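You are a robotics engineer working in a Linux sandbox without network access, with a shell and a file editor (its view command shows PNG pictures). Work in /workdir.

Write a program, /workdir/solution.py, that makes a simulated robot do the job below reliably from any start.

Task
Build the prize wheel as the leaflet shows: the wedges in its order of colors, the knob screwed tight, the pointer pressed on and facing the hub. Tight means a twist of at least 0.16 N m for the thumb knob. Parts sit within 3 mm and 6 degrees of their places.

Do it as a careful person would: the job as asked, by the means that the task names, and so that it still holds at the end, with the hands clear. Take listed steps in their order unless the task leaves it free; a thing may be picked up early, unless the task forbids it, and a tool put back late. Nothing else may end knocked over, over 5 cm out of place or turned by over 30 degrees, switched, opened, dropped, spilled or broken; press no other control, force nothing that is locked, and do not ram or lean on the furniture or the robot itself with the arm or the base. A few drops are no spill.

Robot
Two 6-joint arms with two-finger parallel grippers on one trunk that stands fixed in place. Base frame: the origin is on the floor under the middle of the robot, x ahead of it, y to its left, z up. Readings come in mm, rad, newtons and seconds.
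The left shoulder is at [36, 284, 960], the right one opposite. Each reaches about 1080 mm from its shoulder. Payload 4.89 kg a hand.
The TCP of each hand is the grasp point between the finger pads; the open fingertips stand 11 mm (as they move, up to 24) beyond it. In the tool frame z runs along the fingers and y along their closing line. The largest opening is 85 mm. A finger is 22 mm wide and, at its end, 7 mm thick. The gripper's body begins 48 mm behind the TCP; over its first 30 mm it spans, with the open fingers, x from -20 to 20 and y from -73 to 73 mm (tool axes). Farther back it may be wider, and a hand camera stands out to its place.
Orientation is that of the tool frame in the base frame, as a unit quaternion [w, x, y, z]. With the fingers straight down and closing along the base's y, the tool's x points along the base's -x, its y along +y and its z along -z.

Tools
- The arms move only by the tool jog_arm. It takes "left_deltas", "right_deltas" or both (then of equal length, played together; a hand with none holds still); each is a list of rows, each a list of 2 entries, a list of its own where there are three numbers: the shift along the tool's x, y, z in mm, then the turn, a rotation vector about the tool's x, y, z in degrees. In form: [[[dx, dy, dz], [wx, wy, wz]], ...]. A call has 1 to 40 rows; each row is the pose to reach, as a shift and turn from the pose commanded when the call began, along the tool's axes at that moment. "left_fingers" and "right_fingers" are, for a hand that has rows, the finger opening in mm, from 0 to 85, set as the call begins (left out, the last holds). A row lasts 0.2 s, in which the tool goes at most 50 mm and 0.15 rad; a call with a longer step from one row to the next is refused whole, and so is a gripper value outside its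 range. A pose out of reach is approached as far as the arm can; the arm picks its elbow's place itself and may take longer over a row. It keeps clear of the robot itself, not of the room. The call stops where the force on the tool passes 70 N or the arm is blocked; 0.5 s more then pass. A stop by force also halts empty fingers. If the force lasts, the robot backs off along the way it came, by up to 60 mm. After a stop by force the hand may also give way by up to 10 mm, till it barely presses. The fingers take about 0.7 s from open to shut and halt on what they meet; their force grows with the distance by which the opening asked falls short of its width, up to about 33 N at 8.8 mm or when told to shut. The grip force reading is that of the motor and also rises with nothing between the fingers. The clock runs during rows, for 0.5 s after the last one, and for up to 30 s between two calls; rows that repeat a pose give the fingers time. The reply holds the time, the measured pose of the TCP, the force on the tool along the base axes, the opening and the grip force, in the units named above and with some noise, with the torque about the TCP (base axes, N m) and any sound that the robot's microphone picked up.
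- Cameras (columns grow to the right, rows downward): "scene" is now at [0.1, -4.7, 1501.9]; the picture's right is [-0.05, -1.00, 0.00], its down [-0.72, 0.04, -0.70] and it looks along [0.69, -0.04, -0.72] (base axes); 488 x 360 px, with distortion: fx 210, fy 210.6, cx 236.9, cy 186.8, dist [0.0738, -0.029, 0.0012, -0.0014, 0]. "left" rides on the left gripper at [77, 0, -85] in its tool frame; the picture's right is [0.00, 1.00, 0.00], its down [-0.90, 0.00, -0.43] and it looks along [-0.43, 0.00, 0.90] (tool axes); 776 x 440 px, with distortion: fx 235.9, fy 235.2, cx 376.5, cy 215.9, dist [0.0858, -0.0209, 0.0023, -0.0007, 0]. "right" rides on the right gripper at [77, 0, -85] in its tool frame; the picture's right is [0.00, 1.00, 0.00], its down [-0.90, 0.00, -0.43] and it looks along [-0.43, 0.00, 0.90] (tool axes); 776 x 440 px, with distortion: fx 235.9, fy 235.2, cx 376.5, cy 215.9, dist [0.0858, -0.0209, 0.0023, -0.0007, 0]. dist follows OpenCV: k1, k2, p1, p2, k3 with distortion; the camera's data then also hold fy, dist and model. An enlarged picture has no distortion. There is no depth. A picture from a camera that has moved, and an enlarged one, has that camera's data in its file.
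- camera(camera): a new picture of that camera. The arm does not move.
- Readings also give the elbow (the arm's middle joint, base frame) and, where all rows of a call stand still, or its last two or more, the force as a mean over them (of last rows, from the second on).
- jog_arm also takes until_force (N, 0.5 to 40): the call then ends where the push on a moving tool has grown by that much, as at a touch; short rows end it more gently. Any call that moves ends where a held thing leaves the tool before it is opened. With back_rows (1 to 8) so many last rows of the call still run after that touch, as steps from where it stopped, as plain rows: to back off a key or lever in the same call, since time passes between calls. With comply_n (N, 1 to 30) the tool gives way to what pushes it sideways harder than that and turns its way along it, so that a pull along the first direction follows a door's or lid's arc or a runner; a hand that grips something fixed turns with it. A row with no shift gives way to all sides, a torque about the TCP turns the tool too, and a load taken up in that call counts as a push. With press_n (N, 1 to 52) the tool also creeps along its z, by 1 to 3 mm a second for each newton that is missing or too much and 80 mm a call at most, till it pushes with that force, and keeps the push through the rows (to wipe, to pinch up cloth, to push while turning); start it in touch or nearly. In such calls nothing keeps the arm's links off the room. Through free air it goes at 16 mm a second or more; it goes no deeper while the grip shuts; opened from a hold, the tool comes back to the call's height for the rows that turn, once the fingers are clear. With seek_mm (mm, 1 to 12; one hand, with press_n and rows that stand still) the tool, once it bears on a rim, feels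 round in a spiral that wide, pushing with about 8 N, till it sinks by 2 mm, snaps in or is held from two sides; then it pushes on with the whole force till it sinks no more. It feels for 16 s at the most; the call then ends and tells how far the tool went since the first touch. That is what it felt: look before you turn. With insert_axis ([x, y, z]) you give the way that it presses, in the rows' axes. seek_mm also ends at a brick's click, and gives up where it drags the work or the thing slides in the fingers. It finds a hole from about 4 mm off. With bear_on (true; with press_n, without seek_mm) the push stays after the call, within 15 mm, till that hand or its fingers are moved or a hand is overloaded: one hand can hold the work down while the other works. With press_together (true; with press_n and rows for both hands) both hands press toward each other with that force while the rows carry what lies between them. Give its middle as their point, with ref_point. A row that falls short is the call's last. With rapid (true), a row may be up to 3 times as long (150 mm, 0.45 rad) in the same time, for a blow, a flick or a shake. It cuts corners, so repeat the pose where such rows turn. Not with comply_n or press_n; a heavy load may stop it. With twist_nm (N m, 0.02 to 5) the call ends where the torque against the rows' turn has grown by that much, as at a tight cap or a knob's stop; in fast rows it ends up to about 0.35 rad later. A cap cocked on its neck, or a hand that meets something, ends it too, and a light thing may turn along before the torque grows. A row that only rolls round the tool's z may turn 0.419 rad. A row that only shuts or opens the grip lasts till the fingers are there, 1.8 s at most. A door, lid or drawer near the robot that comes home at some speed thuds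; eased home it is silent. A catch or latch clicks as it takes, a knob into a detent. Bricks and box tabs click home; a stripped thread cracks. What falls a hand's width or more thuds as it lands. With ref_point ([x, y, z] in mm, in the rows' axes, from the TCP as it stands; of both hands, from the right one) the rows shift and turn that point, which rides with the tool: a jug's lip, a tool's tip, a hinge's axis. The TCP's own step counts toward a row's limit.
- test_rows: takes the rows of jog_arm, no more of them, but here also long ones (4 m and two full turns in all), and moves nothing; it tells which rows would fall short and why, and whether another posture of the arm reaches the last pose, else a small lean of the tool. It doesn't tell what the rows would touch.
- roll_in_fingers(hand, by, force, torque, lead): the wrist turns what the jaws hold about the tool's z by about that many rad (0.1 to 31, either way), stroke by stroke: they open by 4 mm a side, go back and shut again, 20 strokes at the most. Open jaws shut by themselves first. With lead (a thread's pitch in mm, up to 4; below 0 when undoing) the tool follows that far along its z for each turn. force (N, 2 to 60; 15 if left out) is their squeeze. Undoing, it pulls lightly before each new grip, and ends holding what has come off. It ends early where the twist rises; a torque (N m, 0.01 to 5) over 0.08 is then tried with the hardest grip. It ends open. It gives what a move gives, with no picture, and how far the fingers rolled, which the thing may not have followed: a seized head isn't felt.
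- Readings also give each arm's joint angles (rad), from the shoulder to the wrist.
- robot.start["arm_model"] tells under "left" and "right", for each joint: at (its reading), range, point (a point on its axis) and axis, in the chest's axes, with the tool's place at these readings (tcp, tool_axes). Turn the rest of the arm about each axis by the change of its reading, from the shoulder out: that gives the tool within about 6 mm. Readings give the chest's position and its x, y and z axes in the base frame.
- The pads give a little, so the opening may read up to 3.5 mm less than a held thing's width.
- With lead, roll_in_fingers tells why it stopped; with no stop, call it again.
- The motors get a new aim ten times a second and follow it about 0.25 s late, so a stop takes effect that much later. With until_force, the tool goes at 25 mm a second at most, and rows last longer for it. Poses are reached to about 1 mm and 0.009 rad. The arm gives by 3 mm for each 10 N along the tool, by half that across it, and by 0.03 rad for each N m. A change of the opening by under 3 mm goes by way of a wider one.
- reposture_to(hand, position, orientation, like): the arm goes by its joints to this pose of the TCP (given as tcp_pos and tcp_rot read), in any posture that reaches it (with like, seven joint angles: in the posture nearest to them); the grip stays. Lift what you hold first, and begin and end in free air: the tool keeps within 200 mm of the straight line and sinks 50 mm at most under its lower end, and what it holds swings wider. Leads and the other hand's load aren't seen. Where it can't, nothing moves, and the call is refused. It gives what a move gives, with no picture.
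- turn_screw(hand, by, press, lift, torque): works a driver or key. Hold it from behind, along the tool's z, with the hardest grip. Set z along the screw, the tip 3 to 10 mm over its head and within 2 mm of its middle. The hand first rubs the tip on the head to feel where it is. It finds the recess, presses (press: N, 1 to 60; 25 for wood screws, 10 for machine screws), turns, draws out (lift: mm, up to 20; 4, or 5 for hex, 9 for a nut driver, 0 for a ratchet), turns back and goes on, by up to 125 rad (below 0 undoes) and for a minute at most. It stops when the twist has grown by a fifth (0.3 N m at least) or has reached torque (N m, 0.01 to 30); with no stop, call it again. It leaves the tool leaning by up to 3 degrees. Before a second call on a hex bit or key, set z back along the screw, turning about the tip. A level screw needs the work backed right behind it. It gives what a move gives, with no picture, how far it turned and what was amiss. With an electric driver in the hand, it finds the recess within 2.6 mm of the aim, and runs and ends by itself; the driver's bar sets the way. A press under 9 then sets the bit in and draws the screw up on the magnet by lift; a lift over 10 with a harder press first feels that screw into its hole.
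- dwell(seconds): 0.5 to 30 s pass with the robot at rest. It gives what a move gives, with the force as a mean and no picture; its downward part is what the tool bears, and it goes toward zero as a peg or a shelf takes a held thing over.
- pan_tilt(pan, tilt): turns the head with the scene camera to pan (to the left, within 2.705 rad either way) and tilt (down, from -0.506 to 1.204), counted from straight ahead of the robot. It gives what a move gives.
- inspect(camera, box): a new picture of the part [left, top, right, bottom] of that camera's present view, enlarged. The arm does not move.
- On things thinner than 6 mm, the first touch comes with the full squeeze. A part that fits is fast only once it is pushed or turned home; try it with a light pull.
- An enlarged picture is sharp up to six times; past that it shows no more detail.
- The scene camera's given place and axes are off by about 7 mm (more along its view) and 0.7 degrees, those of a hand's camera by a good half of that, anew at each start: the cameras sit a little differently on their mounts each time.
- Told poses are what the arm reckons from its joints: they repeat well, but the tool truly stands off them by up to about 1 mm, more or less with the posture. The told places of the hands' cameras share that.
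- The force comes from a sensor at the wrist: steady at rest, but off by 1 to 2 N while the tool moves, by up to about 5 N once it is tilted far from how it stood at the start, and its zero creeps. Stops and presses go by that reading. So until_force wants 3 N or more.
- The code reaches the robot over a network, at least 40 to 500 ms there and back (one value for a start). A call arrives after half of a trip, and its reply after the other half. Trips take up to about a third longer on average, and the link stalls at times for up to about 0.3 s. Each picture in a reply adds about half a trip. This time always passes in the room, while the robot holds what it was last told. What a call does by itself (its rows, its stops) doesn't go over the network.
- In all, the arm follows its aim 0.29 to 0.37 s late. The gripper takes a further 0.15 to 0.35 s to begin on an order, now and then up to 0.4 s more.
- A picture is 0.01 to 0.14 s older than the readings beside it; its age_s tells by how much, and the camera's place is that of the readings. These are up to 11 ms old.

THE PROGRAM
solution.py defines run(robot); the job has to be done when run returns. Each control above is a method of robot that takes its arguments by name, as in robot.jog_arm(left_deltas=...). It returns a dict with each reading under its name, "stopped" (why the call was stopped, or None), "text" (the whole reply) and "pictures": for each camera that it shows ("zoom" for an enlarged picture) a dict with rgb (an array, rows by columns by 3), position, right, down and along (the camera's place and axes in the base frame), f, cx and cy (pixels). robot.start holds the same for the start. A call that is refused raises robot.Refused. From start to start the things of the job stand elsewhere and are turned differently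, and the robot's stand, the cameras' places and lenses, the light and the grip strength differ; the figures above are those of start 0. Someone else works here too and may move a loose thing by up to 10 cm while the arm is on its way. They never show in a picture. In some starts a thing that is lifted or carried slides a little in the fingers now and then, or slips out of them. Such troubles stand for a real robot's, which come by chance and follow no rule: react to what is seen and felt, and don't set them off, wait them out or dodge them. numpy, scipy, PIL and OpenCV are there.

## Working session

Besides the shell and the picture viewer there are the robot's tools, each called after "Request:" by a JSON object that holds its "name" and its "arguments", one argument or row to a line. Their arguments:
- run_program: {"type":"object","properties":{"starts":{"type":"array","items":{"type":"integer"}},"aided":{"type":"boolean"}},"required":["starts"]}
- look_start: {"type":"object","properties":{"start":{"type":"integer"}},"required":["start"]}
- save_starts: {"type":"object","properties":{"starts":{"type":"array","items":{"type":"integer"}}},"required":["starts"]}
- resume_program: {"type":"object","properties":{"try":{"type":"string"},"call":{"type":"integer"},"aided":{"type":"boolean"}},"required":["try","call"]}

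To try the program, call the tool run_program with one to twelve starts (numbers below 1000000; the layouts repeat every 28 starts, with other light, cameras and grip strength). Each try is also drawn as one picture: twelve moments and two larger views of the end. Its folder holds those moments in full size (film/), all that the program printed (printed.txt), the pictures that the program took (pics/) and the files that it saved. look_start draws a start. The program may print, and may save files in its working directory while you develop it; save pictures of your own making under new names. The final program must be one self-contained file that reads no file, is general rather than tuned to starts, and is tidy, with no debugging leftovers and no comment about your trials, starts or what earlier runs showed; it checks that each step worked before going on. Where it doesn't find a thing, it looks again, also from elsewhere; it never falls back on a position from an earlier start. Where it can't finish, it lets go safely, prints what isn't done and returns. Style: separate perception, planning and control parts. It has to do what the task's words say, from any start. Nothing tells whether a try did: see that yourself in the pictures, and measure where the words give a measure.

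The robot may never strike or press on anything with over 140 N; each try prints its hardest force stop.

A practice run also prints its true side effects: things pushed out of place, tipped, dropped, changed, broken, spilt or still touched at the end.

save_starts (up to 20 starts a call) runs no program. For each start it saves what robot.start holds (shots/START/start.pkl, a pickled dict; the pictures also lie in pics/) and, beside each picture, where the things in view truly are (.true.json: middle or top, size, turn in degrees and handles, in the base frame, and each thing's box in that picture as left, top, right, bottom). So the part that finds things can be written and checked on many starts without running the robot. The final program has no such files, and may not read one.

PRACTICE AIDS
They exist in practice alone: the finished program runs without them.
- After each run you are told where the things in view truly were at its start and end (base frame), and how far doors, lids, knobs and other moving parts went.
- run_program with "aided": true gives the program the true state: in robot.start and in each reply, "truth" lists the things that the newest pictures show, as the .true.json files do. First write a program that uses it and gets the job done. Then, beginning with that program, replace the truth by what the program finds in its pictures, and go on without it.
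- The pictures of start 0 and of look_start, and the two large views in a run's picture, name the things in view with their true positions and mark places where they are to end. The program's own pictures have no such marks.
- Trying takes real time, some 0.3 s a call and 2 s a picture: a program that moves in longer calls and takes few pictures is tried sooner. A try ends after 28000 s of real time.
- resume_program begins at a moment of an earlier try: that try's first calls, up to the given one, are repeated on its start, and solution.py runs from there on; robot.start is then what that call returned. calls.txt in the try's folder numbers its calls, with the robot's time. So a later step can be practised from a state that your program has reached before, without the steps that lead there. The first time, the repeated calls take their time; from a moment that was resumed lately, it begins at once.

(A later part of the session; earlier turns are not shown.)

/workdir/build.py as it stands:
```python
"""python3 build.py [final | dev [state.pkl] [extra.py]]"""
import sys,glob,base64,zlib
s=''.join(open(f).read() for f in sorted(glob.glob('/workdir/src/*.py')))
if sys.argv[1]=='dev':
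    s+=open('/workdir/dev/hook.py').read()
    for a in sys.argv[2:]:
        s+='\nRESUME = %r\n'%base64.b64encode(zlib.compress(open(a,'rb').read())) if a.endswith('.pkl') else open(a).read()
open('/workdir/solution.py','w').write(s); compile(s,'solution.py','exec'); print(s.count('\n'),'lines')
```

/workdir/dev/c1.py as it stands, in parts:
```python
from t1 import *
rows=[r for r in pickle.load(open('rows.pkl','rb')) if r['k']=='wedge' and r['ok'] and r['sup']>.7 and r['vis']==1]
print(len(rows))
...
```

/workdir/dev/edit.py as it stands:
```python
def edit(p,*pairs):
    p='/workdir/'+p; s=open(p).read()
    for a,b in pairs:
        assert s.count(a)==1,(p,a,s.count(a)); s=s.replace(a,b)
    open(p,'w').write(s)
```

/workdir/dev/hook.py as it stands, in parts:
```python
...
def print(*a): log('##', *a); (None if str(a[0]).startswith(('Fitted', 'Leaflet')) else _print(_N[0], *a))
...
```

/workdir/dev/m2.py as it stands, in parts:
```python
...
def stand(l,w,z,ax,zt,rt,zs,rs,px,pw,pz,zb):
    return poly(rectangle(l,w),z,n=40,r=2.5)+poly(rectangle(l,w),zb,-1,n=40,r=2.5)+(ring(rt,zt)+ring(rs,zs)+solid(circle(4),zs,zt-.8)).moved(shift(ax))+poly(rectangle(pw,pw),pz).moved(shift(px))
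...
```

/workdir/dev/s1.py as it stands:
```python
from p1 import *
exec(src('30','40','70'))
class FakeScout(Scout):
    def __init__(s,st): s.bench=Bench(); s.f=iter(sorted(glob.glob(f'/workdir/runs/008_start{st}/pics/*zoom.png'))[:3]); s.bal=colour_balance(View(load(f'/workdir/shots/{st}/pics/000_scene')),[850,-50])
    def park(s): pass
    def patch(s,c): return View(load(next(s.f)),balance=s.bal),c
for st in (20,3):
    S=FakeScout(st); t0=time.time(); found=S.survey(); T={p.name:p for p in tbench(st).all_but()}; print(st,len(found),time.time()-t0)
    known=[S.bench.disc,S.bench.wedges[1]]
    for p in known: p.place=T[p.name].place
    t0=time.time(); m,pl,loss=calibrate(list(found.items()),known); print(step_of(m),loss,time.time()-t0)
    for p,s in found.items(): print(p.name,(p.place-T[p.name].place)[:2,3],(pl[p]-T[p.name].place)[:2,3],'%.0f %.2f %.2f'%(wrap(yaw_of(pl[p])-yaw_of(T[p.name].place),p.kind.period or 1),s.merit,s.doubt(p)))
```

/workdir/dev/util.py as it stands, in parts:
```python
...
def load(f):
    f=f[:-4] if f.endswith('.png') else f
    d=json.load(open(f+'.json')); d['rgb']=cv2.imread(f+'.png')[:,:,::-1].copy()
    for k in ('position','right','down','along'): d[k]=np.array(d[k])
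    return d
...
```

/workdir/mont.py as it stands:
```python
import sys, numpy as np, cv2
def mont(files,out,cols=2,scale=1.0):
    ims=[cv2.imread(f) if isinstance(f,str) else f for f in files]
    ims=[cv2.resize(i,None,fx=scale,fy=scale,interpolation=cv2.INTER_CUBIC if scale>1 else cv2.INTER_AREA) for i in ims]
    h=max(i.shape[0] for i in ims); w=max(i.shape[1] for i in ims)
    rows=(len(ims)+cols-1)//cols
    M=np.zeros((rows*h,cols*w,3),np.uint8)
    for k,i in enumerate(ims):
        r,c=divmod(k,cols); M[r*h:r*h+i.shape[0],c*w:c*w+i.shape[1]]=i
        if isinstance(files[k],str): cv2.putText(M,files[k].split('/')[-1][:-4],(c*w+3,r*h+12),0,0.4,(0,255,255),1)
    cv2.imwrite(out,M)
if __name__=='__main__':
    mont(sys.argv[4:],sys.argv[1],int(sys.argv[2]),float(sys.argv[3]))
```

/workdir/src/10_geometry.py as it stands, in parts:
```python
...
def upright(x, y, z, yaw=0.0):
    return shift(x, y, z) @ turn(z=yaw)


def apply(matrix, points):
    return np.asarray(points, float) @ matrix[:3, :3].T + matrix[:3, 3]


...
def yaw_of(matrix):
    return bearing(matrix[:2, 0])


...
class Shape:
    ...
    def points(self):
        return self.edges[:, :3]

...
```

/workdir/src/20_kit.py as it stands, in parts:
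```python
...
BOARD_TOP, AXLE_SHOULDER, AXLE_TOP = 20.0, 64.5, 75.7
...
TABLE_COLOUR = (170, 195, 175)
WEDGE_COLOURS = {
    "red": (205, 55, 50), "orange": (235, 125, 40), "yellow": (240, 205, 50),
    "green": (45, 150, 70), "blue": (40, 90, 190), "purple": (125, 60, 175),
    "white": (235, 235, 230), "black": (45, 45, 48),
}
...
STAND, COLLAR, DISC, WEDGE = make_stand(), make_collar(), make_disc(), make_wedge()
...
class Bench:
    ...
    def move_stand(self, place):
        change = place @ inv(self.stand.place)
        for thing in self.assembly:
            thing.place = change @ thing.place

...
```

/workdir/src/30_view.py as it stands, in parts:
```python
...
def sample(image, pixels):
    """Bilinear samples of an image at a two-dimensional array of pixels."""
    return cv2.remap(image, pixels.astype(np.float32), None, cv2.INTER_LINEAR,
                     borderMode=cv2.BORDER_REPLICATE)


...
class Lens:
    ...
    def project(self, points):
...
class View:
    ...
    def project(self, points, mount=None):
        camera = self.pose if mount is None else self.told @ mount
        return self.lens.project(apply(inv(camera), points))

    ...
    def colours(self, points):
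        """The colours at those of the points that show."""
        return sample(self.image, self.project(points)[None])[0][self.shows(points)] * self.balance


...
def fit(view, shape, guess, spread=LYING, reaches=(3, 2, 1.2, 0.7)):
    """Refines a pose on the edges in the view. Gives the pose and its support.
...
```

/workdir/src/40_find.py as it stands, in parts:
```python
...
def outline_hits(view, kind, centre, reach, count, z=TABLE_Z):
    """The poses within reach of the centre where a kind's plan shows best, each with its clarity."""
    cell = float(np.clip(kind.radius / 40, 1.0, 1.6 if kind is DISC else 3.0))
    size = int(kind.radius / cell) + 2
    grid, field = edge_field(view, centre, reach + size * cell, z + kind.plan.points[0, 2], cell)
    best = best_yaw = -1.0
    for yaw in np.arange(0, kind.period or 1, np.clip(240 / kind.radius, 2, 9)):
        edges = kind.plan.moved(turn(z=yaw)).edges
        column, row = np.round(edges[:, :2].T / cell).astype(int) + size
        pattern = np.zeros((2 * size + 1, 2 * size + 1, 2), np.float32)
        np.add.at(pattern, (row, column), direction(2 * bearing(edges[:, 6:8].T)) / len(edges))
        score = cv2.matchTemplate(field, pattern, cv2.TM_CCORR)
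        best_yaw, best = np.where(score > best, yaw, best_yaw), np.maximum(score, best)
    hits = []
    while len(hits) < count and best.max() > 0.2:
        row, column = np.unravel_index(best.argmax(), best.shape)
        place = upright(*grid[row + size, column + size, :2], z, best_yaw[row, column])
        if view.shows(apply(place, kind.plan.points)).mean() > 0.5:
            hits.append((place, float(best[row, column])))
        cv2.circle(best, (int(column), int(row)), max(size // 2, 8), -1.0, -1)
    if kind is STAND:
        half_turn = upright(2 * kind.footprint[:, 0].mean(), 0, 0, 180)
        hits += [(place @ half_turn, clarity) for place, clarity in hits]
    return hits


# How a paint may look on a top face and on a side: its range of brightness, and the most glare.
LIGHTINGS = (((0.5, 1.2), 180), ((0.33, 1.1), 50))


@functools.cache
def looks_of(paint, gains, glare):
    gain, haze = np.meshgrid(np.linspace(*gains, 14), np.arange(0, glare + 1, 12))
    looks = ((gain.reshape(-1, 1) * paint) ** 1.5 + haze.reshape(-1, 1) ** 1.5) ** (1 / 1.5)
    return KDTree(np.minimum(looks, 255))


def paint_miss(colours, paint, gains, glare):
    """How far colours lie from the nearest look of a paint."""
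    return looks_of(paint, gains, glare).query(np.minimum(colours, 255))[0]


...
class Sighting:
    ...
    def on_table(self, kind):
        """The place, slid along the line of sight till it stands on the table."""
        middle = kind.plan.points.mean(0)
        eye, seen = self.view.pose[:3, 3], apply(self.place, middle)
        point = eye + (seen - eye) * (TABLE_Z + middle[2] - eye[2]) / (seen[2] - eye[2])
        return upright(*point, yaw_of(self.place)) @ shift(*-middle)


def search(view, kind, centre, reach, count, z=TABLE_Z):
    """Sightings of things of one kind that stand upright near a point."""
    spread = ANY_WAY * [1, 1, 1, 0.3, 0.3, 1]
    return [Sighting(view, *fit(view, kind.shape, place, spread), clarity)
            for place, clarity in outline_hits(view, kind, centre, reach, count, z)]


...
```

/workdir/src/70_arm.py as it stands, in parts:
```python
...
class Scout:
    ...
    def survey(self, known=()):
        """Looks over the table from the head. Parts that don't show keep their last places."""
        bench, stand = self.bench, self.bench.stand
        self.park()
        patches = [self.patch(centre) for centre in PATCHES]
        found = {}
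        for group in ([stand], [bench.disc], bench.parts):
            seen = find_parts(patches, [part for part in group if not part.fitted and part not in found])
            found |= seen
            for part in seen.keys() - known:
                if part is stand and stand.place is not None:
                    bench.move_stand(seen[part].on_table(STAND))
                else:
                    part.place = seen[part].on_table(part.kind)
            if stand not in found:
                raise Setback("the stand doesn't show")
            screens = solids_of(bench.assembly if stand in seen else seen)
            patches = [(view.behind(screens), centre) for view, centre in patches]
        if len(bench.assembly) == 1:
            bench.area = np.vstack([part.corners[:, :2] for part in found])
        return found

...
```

View /tmp/m.png

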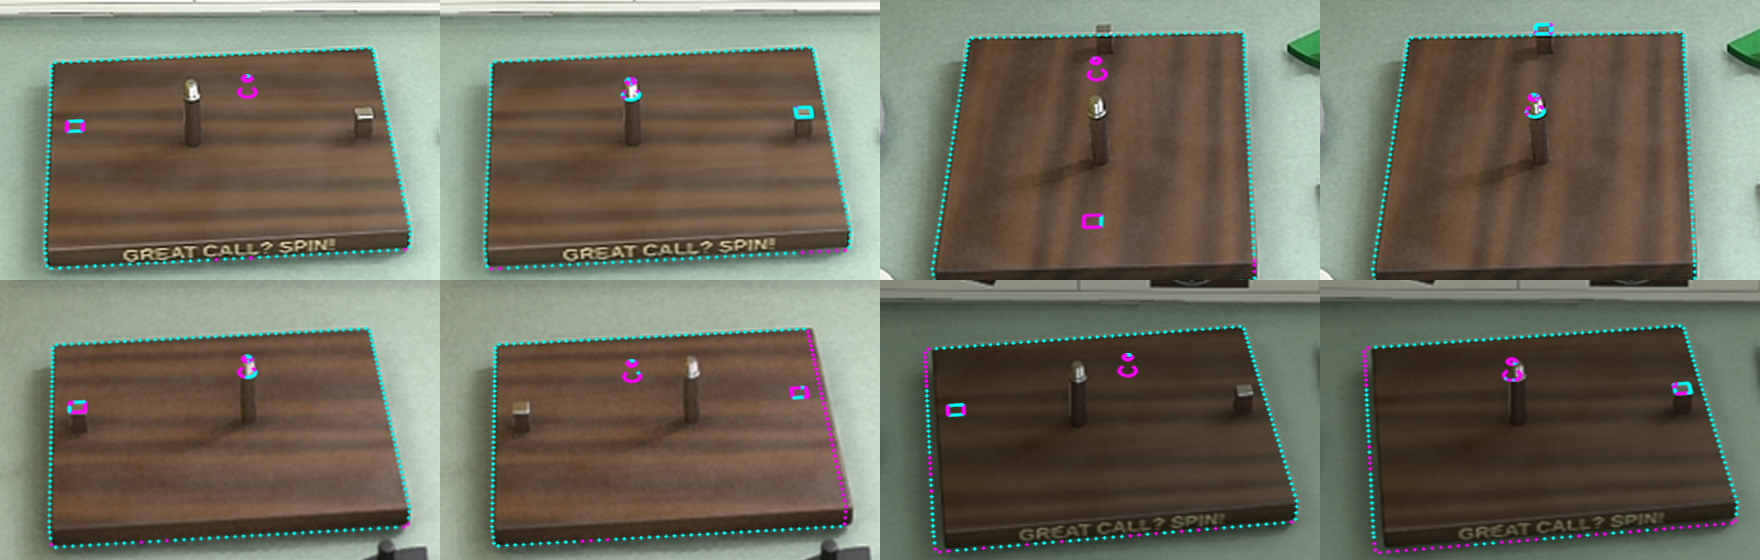

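```bash
cd /workdir/dev && python3 - <<'E'
from edit import edit
edit('src/40_find.py',
('''    if kind is STAND:
        half_turn = upright(2 * kind.footprint[:, 0].mean(), 0, 0, 180)
        hits += [(place @ half_turn, clarity) for place, clarity in hits]
    return hits
''','''    return [(right_way_round(view, place) if kind is STAND else place, clarity)
            for place, clarity in hits]


def right_way_round(view, place):
    """The stand's board looks the same both ways; its axle and post do not."""
    contrast = cv2.dilate(norm(np.dstack(view.slopes), axis=2), np.ones((5, 5)))
    fittings = STAND.shape.points[STAND.shape.points[:, 2] > BOARD_TOP + 1]
    other_way = place @ upright(2 * STAND.footprint[:, 0].mean(), 0, 0, 180)
    return max(place, other_way,
               key=lambda way: sample(contrast, view.project(apply(way, fittings))[None]).mean())
'''),
("LIGHTINGS = (((0.5, 1.2), 180), ((0.33, 1.1), 50))","LIGHTINGS = (((0.45, 1.7), 250), ((0.3, 1.3), 50))"),
("np.linspace(*gains, 14), np.arange(0, glare + 1, 12))\n    looks = ((gain.reshape(-1, 1) * paint) ** 1.5 + haze.reshape(-1, 1) ** 1.5) ** (1 / 1.5)\n    return KDTree(np.minimum(looks, 255))",
 "np.linspace(*gains, 20), np.arange(0, glare + 1, 12))\n    looks = ((gain.reshape(-1, 1) * paint) ** 1.5 + haze.reshape(-1, 1) ** 1.5) ** (1 / 1.5)\n    return KDTree(dimmed(looks))"),
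("query(np.minimum(colours, 255))","query(dimmed(colours))"),
("@functools.cache\ndef looks_of",'''def dimmed(colours):
    """Over-bright colours brought down to 255, with their hue kept."""
    return colours * 255 / np.maximum(colours.max(-1, keepdims=True), 255)


@functools.cache
def looks_of'''),
('''    return [Sighting(view, *fit(view, kind.shape, place, spread), clarity)''','''    reaches = (max(kind.radius / 20, 3), max(kind.radius / 35, 2), 1.2, 0.7)
    return [Sighting(view, *fit(view, kind.shape, place, spread, reaches), clarity)'''))
edit('src/70_arm.py',
("bench.move_stand(seen[part].on_table(STAND))","bench.move_stand(min(both_ways(seen[part].on_table(STAND)),\n                                         key=lambda way: abs(yaw_of(inv(stand.place) @ way))))"))
edit('src/40_find.py',
('''    other_way = place @ upright(2 * STAND.footprint[:, 0].mean(), 0, 0, 180)
    return max(place, other_way,
''','''    return max(both_ways(place),
'''),
('''def right_way_round''','''def both_ways(stand):
    return stand, stand @ upright(2 * STAND.footprint[:, 0].mean(), 0, 0, 180)


def right_way_round'''))
edit('src/70_arm.py',("if part is stand and stand.place is not None:","if part is stand and len(bench.assembly) > 1:"))
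E
python3 s1.py | awk '/^[0-9]|stand|orange|purple|black|yellow|\[ *-?[0-9.]+ +-?[0-9.]+ +-?[0-9.]+ /'; cat > c2.py <<'E'
from t1 import *
rows=[r for r in pickle.load(open('rows.pkl','rb')) if r['k']=='wedge' and r['ok'] and r['sup']>.7 and r['vis']==1]; names=list(WEDGE_COLOURS)
for e in (.7,1,1.5):
    marg=[]
    for r in rows:
        c=[e*x/r['ring']*TABLE_COLOUR for x in r['col']]
        m=np.mean([[paint_miss(x,p,*l) for p in WEDGE_COLOURS.values()] for x,l in zip(c,LIGHTINGS)],0); i=names.index(r['n'].split()[0])
        o=m[i]; m[i]=1e9; marg.append((round(m.min()-o),round(o),names[i],names[m.argmin()],'z' if 'zoom' in r['f'] else 'w'))
    marg.sort(); print(e,np.percentile([m[0] for m in marg],[0,2,10,50]),marg[:4])
E
python3 c2.py; cd ..; python3 build.py dev
```

```text
20 14 19.114859342575073
[-2.5 13.   8.1 -0.3 -0.4  0.5] -0.020495951417004 1.252899169921875
stand [ 31.8 -12.3] [1.5 0.2] -0 0.68 -0.38
orange wedge [0. 0.] [-0. -0.] 0 0.52 -0.20
yellow wedge [ 38.6 -30.9] [ 1.3 -1.5] -0 0.65 -0.35
purple wedge [ 28.  -25.7] [-0.2 -1.2] 0 0.56 -0.27
black wedge [ 25.5 -15.2] [-0.1  0.5] -0 0.76 -0.52
3 14 19.30457353591919
[ -3.5  -2.6 -11.8   0.    0.5  -0.4] 0.0 1.1419651508331299
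stand [-4.6  7.5] [-0.4  0.1] 0 0.67 -0.37
orange wedge [0. 0.] [-0. -0.] -0 0.67 -0.32
yellow wedge [-6.5 15.2] [-0.9 -1.3] -1 0.60 -0.23
purple wedge [-4.7 10.7] [-0.1 -0.2] -0 0.77 -0.46
black wedge [-5.  12.8] [-0.3 -0.7] -0 0.67 -0.39
0.7 [-17.   1.  10.  24.] [(-17, 53, 'white', 'blue', 'w'), (-11, 44, 'white', 'blue', 'w'), (-5, 16, 'purple', 'black', 'z'), (0, 6, 'white', 'black', 'w')]
1 [-3.  5. 14. 33.] [(-3, 62, 'white', 'blue', 'w'), (-1, 13, 'purple', 'blue', 'w'), (0, 73, 'white', 'blue', 'w'), (3, 17, 'orange', 'yellow', 'w')]
1.5 [-6.  2. 13. 47.] [(-6, 15, 'black', 'green', 'w'), (-5, 13, 'black', 'green', 'w'), (0, 19, 'purple', 'blue', 'w'), (0, 73, 'white', 'blue', 'w')]
1678 lines
```

Request:
{"name": "run_program", "arguments": {
  "starts": [0,11,6,24],
  "aided": true
}}

```text
start 0: the program ran to its end; ended at 232 s after 75 calls; force stops 0; side effects: none; picture: runs/010_start0/film.png
truly, at the start (base frame, mm): wheel stand middle [756.0, -58.0, 778.0], turned -87.0 degrees; glide collar middle [572.0, -61.0, 745.0], turned 168.0 degrees; ribbed disc middle [779.0, 229.0, 754.0], turned -91.0 degrees; red wedge middle [733.0, -395.0, 753.0], turned 3.0 degrees; white wedge middle [583.0, -232.0, 753.0], turned -179.0 degrees; blue wedge middle [854.0, -386.0, 753.0], turned 100.0 degrees; yellow wedge middle [612.0, -478.0, 753.0], turned 8.0 degrees; purple wedge middle [722.0, -260.0, 753.0], turned 19.0 degrees; green wedge middle [844.0, -263.0, 753.0], turned 153.0 degrees; black wedge middle [630.0, -386.0, 753.0], turned 1.0 degrees; orange wedge middle [840.0, -559.0, 753.0], turned 52.0 degrees; hub cover middle [711.0, 428.0, 749.0], turned 4.0 degrees; thumb knob middle [644.0, 448.0, 753.0], turned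 -105.0 degrees; arrow pointer middle [583.0, 182.0, 766.0], turned 7.0 degrees
truly, at the end (base frame, mm): wheel stand middle [756.0, -58.0, 778.0], turned -87.0 degrees; glide collar middle [572.0, -61.0, 745.0], turned 168.0 degrees; ribbed disc middle [779.0, 229.0, 754.0], turned -91.0 degrees; red wedge middle [733.0, -395.0, 753.0], turned 3.0 degrees; white wedge middle [583.0, -232.0, 753.0], turned -179.0 degrees; blue wedge middle [854.0, -386.0, 753.0], turned 100.0 degrees; yellow wedge middle [612.0, -478.0, 753.0], turned 8.0 degrees; purple wedge middle [722.0, -260.0, 753.0], turned 19.0 degrees; green wedge middle [844.0, -263.0, 753.0], turned 153.0 degrees; black wedge middle [630.0, -386.0, 753.0], turned 1.0 degrees; orange wedge middle [840.0, -559.0, 753.0], turned 52.0 degrees; hub cover middle [711.0, 428.0, 749.0], turned 4.0 degrees; thumb knob middle [644.0, 448.0, 753.0], turned -105.0 degrees; arrow pointer middle [583.0, 182.0, 766.0], turned 7.0 degrees
10 Trouble with the kit: the disc is not where it was
19 Trouble with the kit: the disc is not where it was
34 Trouble with the kit: the disc is not where it was
49 Trouble with the kit: the disc is not where it was
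58 Trouble with the kit: the disc is not where it was
73 Trouble with the kit: the disc is not where it was
73 Giving up: 6 attempts with the kit failed
75 Not fitted: collar, disc, red wedge, orange wedge, yellow wedge, green wedge, blue wedge, purple wedge, white wedge, black wedge, hub cover, knob, pointer
calls 75 cpu 130 wall 370

start 11: the program ran to its end; ended at 828 s after 329 calls; force stops 0; side effects: none; picture: runs/010_start11/film.png
truly, at the start (base frame, mm): wheel stand middle [900.0, 84.0, 778.0], turned -178.0 degrees; glide collar middle [833.0, 386.0, 745.0], turned 0.0 degrees; ribbed disc middle [988.0, 337.0, 754.0], turned 1.0 degrees; red wedge middle [881.0, -236.0, 753.0], turned -6.0 degrees; white wedge middle [740.0, -87.0, 753.0], turned 78.0 degrees; blue wedge middle [967.0, -454.0, 753.0], turned 55.0 degrees; yellow wedge middle [738.0, -441.0, 753.0], turned -145.0 degrees; purple wedge middle [1090.0, -312.0, 753.0], turned -146.0 degrees; green wedge middle [1003.0, -175.0, 753.0], turned 171.0 degrees; black wedge middle [771.0, -234.0, 753.0], turned -136.0 degrees; orange wedge middle [856.0, -380.0, 753.0], turned -172.0 degrees; hub cover middle [846.0, -82.0, 749.0], turned 38.0 degrees; thumb knob middle [781.0, 532.0, 753.0], turned 166.0 degrees; arrow pointer middle [806.0, 278.0, 766.0], turned -107.0 degrees
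truly, at the end (base frame, mm): wheel stand middle [900.0, 84.0, 778.0], turned -178.0 degrees; ribbed disc middle [920.0, 84.0, 784.0], turned 2.0 degrees; red wedge middle [881.0, -236.0, 753.0], turned -6.0 degrees; white wedge middle [740.0, -87.0, 753.0], turned 78.0 degrees; blue wedge middle [911.0, 262.0, 753.0], turned 150.0 degrees; yellow wedge middle [963.0, 45.0, 789.0], turned -43.0 degrees; purple wedge middle [1090.0, -312.0, 753.0], turned -146.0 degrees; green wedge middle [1003.0, -175.0, 753.0], turned 171.0 degrees; black wedge middle [771.0, -234.0, 753.0], turned -136.0 degrees; orange wedge middle [856.0, -380.0, 753.0], turned -172.0 degrees; hub cover middle [846.0, -82.0, 749.0], turned 38.0 degrees; thumb knob middle [781.0, 532.0, 753.0], turned 166.0 degrees; arrow pointer middle [806.0, 278.0, 766.0], turned -107.0 degrees
30 Trouble with the kit: the right camera's views disagree
59 Trouble with the kit: the right camera's views disagree
88 Trouble with the kit: the right camera's views disagree
125 Trouble with the collar: the collar is not where it was
198 Trouble with the blue wedge: there is no clear way for the hand
222 Trouble with the blue wedge: there is no clear way for the hand
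246 Trouble with the blue wedge: the stand or the wheel has moved
269 Trouble with the blue wedge: there is no clear way for the hand
302 Trouble with the blue wedge: there is no clear way for the hand
322 Trouble with the blue wedge: there is no clear way for the hand
322 Giving up: 6 attempts with the blue wedge failed
329 Not fitted: blue wedge, white wedge, red wedge, orange wedge, black wedge, green wedge, purple wedge, hub cover, knob, pointer
calls 329 cpu 252 wall 1089

start 6: the program ran to its end; ended at 388 s after 153 calls; force stops 0; side effects: none; picture: runs/010_start6/film.png
truly, at the start (base frame, mm): wheel stand middle [879.0, 120.0, 778.0], turned 92.0 degrees; glide collar middle [708.0, 102.0, 745.0], turned 0.0 degrees; ribbed disc middle [880.0, 380.0, 754.0], turned -80.0 degrees; red wedge middle [1019.0, -328.0, 753.0], turned -37.0 degrees; white wedge middle [688.0, -102.0, 753.0], turned -176.0 degrees; blue wedge middle [1030.0, -201.0, 753.0], turned -9.0 degrees; yellow wedge middle [817.0, -347.0, 753.0], turned -146.0 degrees; purple wedge middle [694.0, 0.0, 753.0], turned -168.0 degrees; green wedge middle [968.0, -98.0, 753.0], turned 162.0 degrees; black wedge middle [699.0, -230.0, 753.0], turned -8.0 degrees; orange wedge middle [840.0, -89.0, 753.0], turned 135.0 degrees; hub cover middle [863.0, 563.0, 749.0], turned -35.0 degrees; thumb knob middle [708.0, 394.0, 753.0], turned 156.0 degrees; arrow pointer middle [781.0, 543.0, 766.0], turned -91.0 degrees
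truly, at the end (base frame, mm): wheel stand middle [876.0, 119.0, 778.0], turned 92.0 degrees; glide collar middle [714.0, 102.0, 745.0], turned 0.0 degrees; ribbed disc middle [880.0, 380.0, 754.0], turned -80.0 degrees; red wedge middle [1019.0, -328.0, 753.0], turned -37.0 degrees; white wedge middle [688.0, -102.0, 753.0], turned -176.0 degrees; blue wedge middle [1030.0, -201.0, 753.0], turned -9.0 degrees; yellow wedge middle [817.0, -347.0, 753.0], turned -146.0 degrees; purple wedge middle [694.0, 0.0, 753.0], turned -168.0 degrees; green wedge middle [968.0, -98.0, 753.0], turned 162.0 degrees; black wedge middle [699.0, -230.0, 753.0], turned -8.0 degrees; orange wedge middle [840.0, -89.0, 753.0], turned 135.0 degrees; hub cover middle [863.0, 563.0, 749.0], turned -35.0 degrees; thumb knob middle [708.0, 394.0, 753.0], turned 156.0 degrees; arrow pointer middle [781.0, 543.0, 766.0], turned -91.0 degrees
45 Trouble with the collar: there is no clear way for the hand
64 Trouble with the collar: it has shifted too far in the fingers
84 Trouble with the collar: there is no clear way for the hand
111 Trouble with the collar: it doesn't sit right
126 Trouble with the collar: there is no clear way for the hand
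146 Trouble with the collar: there is no clear way for the hand
146 Giving up: 6 attempts with the collar failed
153 Not fitted: collar, disc, yellow wedge, blue wedge, white wedge, red wedge, orange wedge, black wedge, green wedge, purple wedge, hub cover, knob, pointer
calls 153 cpu 154 wall 575

start 24: the program ran to its end; ended at 1055 s after 409 calls; force stops 0; side effects: none; picture: runs/010_start24/film.png
truly, at the start (base frame, mm): wheel stand middle [844.0, 126.0, 778.0], turned -93.0 degrees; glide collar middle [690.0, 303.0, 745.0], turned 89.0 degrees; ribbed disc middle [917.0, 415.0, 754.0], turned 72.0 degrees; red wedge middle [873.0, -201.0, 753.0], turned -144.0 degrees; white wedge middle [722.0, -82.0, 753.0], turned -102.0 degrees; blue wedge middle [1002.0, -227.0, 753.0], turned -113.0 degrees; yellow wedge middle [729.0, -331.0, 753.0], turned -119.0 degrees; purple wedge middle [873.0, -95.0, 753.0], turned -1.0 degrees; green wedge middle [992.0, -92.0, 753.0], turned -77.0 degrees; black wedge middle [708.0, -229.0, 753.0], turned -4.0 degrees; orange wedge middle [838.0, -376.0, 753.0], turned -80.0 degrees; hub cover middle [725.0, 408.0, 749.0], turned -52.0 degrees; thumb knob middle [692.0, 185.0, 753.0], turned 40.0 degrees; arrow pointer middle [753.0, 537.0, 766.0], turned 80.0 degrees
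truly, at the end (base frame, mm): wheel stand middle [844.0, 126.0, 778.0], turned -93.0 degrees; glide collar middle [846.0, 147.0, 765.0], turned 78.0 degrees; ribbed disc middle [845.0, 147.0, 784.0], turned 46.0 degrees; red wedge middle [846.0, 89.0, 789.0], turned -89.0 degrees; white wedge middle [888.0, 106.0, 789.0], turned -44.0 degrees; blue wedge middle [903.0, 148.0, 789.0], turned 1.0 degrees; yellow wedge middle [885.0, 188.0, 789.0], turned 46.0 degrees; purple wedge middle [873.0, -95.0, 753.0], turned -1.0 degrees; green wedge middle [992.0, -92.0, 753.0], turned -77.0 degrees; black wedge middle [786.0, 145.0, 789.0], turned -179.0 degrees; orange wedge middle [804.0, 105.0, 789.0], turned -134.0 degrees; hub cover middle [725.0, 408.0, 749.0], turned -52.0 degrees; thumb knob middle [692.0, 185.0, 753.0], turned 40.0 degrees; arrow pointer middle [753.0, 537.0, 766.0], turned 80.0 degrees
58 Trouble with the disc: it has shifted too far in the fingers
114 Trouble with the blue wedge: the stand or the wheel has moved
191 Trouble with the red wedge: it doesn't go down to its seat
222 Trouble with the red wedge: it doesn't sit right
245 Trouble with the red wedge: it doesn't sit right
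292 Trouble with the black wedge: the fingers don't hold it
304 Trouble with the black wedge: the black wedge is not where it was
332 Trouble with the black wedge: it has shifted too far in the fingers
370 Trouble with the black wedge: it doesn't go down to its seat
398 Trouble with the black wedge: it doesn't sit right
406 Trouble with the black wedge: the black wedge is not where it was
406 Giving up: 6 attempts with the black wedge failed
409 Not fitted: black wedge, green wedge, purple wedge, hub cover, knob, pointer
calls 409 cpu 286 wall 1592
```

```bash
cd /workdir/runs; ls 010_start0 | head -30 | tr '\n' ' '; find 010_start0 -name log.txt; f=$(find 010_start0 -name log.txt); grep -E "sight|calib" $f | head -8 | cut -c1-220; f=$(find 010_start11 -name log.txt); grep -E "sight|calib" $f | head -12 | cut -c1-220;  grep -E "calib" $(find 010_start* -name log.txt)
```

```text
calls.txt film film.png log.txt o010_none_disc.jpg o019_none_disc.jpg o028_disc.jpg o030_disc.jpg o032_disc.jpg o034_none_disc.jpg o043_disc.jpg o045_disc.jpg o047_disc.jpg o049_none_disc.jpg o058_none_disc.jpg o067_disc.jpg o069_disc.jpg o071_disc.jpg o073_none_disc.jpg pics printed.txt solution.py 010_start0/log.txt
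10 sight disc NONE 0.4s [782.1 223.4 740. ] y43.8 t0.0 err [-1.6 -6.2  0.   0.   0.  -0.2] tilt 0
19 sight disc NONE 0.5s [782.1 223.4 740. ] y43.8 t0.0 err [-1.7 -6.2  0.   0.   0.  -0.2] tilt 0
28 sight disc [776.8 235.3 736.8] y44.0 t0.0 sup 0.63 col 0.10 moved [ 4.4 12.2 -3.2  0.   0.   0.2] free [-0.5 -0.6  0.8] err [ 2.8  6.  -3.2  0.   0.   0. ] tilt 0 0.5s
30 sight disc [777.  228.5 740. ] y44.0 t0.0 sup 0.72 col 0.10 moved [-4.1 -5.7  0.   0.   0.   0. ] free [-0.4  0.1  0.3] err [-1.8  1.   0.   0.   0.   0. ] tilt 0 0.3s
32 sight disc [777.3 232.1 731.3] y44.0 t0.0 sup 0.94 col 0.10 moved [ 2.7  2.4 -8.7  0.   0.  -0. ] free [-0.6  0.8 -0.1] err [ 0.9  3.4 -8.7  0.   0.  -0. ] tilt 0 0.1s
34 sight disc NONE 0.4s [776.4 232.2 740. ] y44.0 t0.0 err [ 0.4  4.1  0.   0.   0.  -0. ] tilt 0
43 sight disc [776.8 235.4 736.5] y44.0 t0.0 sup 0.61 col 0.10 moved [ 4.5 12.3 -3.5  0.   0.   0.2] free [-0.4 -0.5  0.9] err [ 2.9  6.1 -3.5  0.   0.   0. ] tilt 0 0.5s
45 sight disc [776.9 228.4 740. ] y44.0 t0.0 sup 0.72 col 0.10 moved [-4.2 -5.9  0.   0.   0.   0. ] free [-0.5  0.1  0.3] err [-1.9  1.   0.   0.   0.   0. ] tilt 0 0.3s
10 sight white wedge [746.4 -62.7 734.3] y78.2 t0.0 sup 0.85 col 0.36 moved [ 2.1 -4.2 -5.7  0.   0.  -0. ] free [-0.7 -1.4 -0.1] err [ 0.6 -1.2 -5.7  0.   0.   0.2] tilt 0 0.7s
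12 sight white wedge [744.3 -61.5 733.4] y78.2 t0.0 sup 0.98 col 0.35 moved [-0.3  0.6 -6.6  0.   0.  -0. ] free [ 0.1  0.6 -0.6] err [ 1.4  1.1 -6.6  0.   0.   0.2] tilt 0 0.1s
14 sight white wedge [745.4 -62.5 733.2] y78.2 t0.0 sup 0.96 col 0.36 moved [ 1.2 -2.4 -6.8  0.   0.   0. ] free [ 0.1 -0.9 -0.5] err [ 0.6 -0.2 -6.8  0.   0.   0.2] tilt 0 0.1s
16 sight white wedge [744.3 -65.3 733.6] y78.2 t0.0 sup 0.96 col 0.33 moved [-4.3 -1.2 -6.4  0.   0.  -0. ] free [-0.  -0.5  0.2] err [-2.3  0.3 -6.4  0.   0.   0.2] tilt 0 0.1s
18 sight white wedge [749.  -65.  733.9] y78.2 t0.0 sup 0.98 col 0.32 moved [-2.2 -3.5 -6.1  0.   0.   0. ] free [ 0.3 -0.  -0.2] err [-1.1 -4.2 -6.1  0.   0.   0.2] tilt 0 0.1s
calib [-0.68, 1.41, -6.57, 0.0, -0.12, -0.72] loss 0.03 0.1s
22 sight yellow wedge [ 719.2 -455.   740. ] y-145.2 t0.0 sup 0.90 col 0.28 moved [ 0.2  0.9  0.   0.   0.  -0.9] free [-1.   0.8 -0.1] err [-1.1  0.7 -0.   0.   0.  -0.2] tilt 0 0.1s
24 sight yellow wedge [ 717.6 -455.5  740. ] y-145.2 t0.0 sup 0.97 col 0.28 moved [ 1.6 -0.5  0.   0.   0.   0. ] free [-0.2 -1.2 -0.3] err [ 0.5  0.2  0.   0.   0.  -0.2] tilt 0 0.1s
26 sight yellow wedge [ 719.5 -455.3  740. ] y-145.2 t0.0 sup 0.98 col 0.27 moved [-1.7  0.8  0.   0.   0.   0. ] free [-0.6  1.1  0.3] err [-1.2  1.1  0.   0.   0.  -0.2] tilt 0 0.1s
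28 sight yellow wedge [ 719.4 -457.1  740. ] y-145.2 t0.0 sup 0.97 col 0.29 moved [1.1 1.5 0.  0.  0.  0. ] free [-0.5  0.   0.2] err [-0.1  2.5  0.   0.   0.  -0.2] tilt 0 0.1s
30 sight yellow wedge [ 719.4 -455.3  739. ] y-145.2 t0.0 sup 0.97 col 0.22 moved [-1.  -1.5 -1.   0.   0.   0. ] free [-0.6  0.4  0.2] err [-1.   1.  -1.   0.   0.  -0.2] tilt 0 0.1s
calib [1.45, -1.46, -0.22, -0.25, -0.75, 1.11] loss 0.46 0.1s
010_start11/log.txt:calib [-0.68, 1.41, -6.57, 0.0, -0.12, -0.72] loss 0.03 0.1s
010_start11/log.txt:calib [1.45, -1.46, -0.22, -0.25, -0.75, 1.11] loss 0.46 0.1s
010_start11/log.txt:calib [-0.44, 2.17, -6.73, 0.18, -0.23, -0.1] loss 0.01 0.1s
010_start11/log.txt:calib [1.66, -0.91, -0.12, -0.13, -0.81, 0.96] loss 0.43 0.1s
010_start11/log.txt:calib [-0.1, 1.81, -6.61, 0.08, -0.31, 0.21] loss 0.01 0.1s
010_start11/log.txt:calib [0.87, -1.81, -0.14, -0.34, -0.52, 0.58] loss 0.51 0.1s
010_start11/log.txt:calib [-0.12, 1.43, -6.65, -0.02, -0.31, -0.38] loss 0.02 0.1s
010_start11/log.txt:calib [-0.44, -0.74, -0.26, -0.1, -0.12, -0.25] loss 0.22 0.1s
010_start11/log.txt:calib [-0.2, -4.32, -8.71, -0.06, -0.04, 0.31] loss 0.00 1.2s
010_start24/log.txt:calib [0.17, 3.13, -2.09, 0.33, 0.22, -0.34] loss 0.05 0.1s
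010_start24/log.txt:calib [1.31, 1.14, -10.56, 0.04, -0.6, 1.06] loss 0.12 0.1s
010_start24/log.txt:calib [5.66, 4.85, 2.42, -0.09, 0.42, -0.11] loss 0.00 1.2s
010_start6/log.txt:calib [-1.21, -0.73, -0.45, 0.16, -0.5, 0.45] loss 0.08 0.1s
010_start6/log.txt:calib [4.42, -2.32, -2.21, -0.01, -0.01, 0.15] loss 0.18 0.1s
010_start6/log.txt:calib [-5.03, 14.54, -2.77, 0.35, -0.21, 0.82] loss 0.02 1.3s
```

```bash
cd /workdir/runs; python3 ../mont.py /tmp/m.png 3 0.8 010_start0/o010* 010_start0/o030* 010_start0/o034* 010_start11/o022* 010_start11/o028* 010_start11/o125* 010_start11/o246* 010_start6/o064* 010_start24/o058* 010_start24/o114* 010_start24/o304* 010_start24/o332*; grep -h "^stock" 010*/log.txt
```

```text
stock leaflet [1134.5   54.   740. ] y-3.0 t0.0 bal [1.5 1.7 1.7] [array([2.2, 3. , 2.9]), array([1.9, 2.3, 2.4])]
stock leaflet [1089.    80.4  740. ] y0.0 t0.0 bal [1.7 1.7 1.6] [array([2.3, 3. , 3.1]), array([1.2, 1.2, 1.3])]
stock leaflet [1089.8  173.6  740. ] y-9.0 t0.0 bal [1.5 1.7 1.8] [array([2.5, 3.3, 3.6]), array([1.5, 1.7, 1.7])]
```

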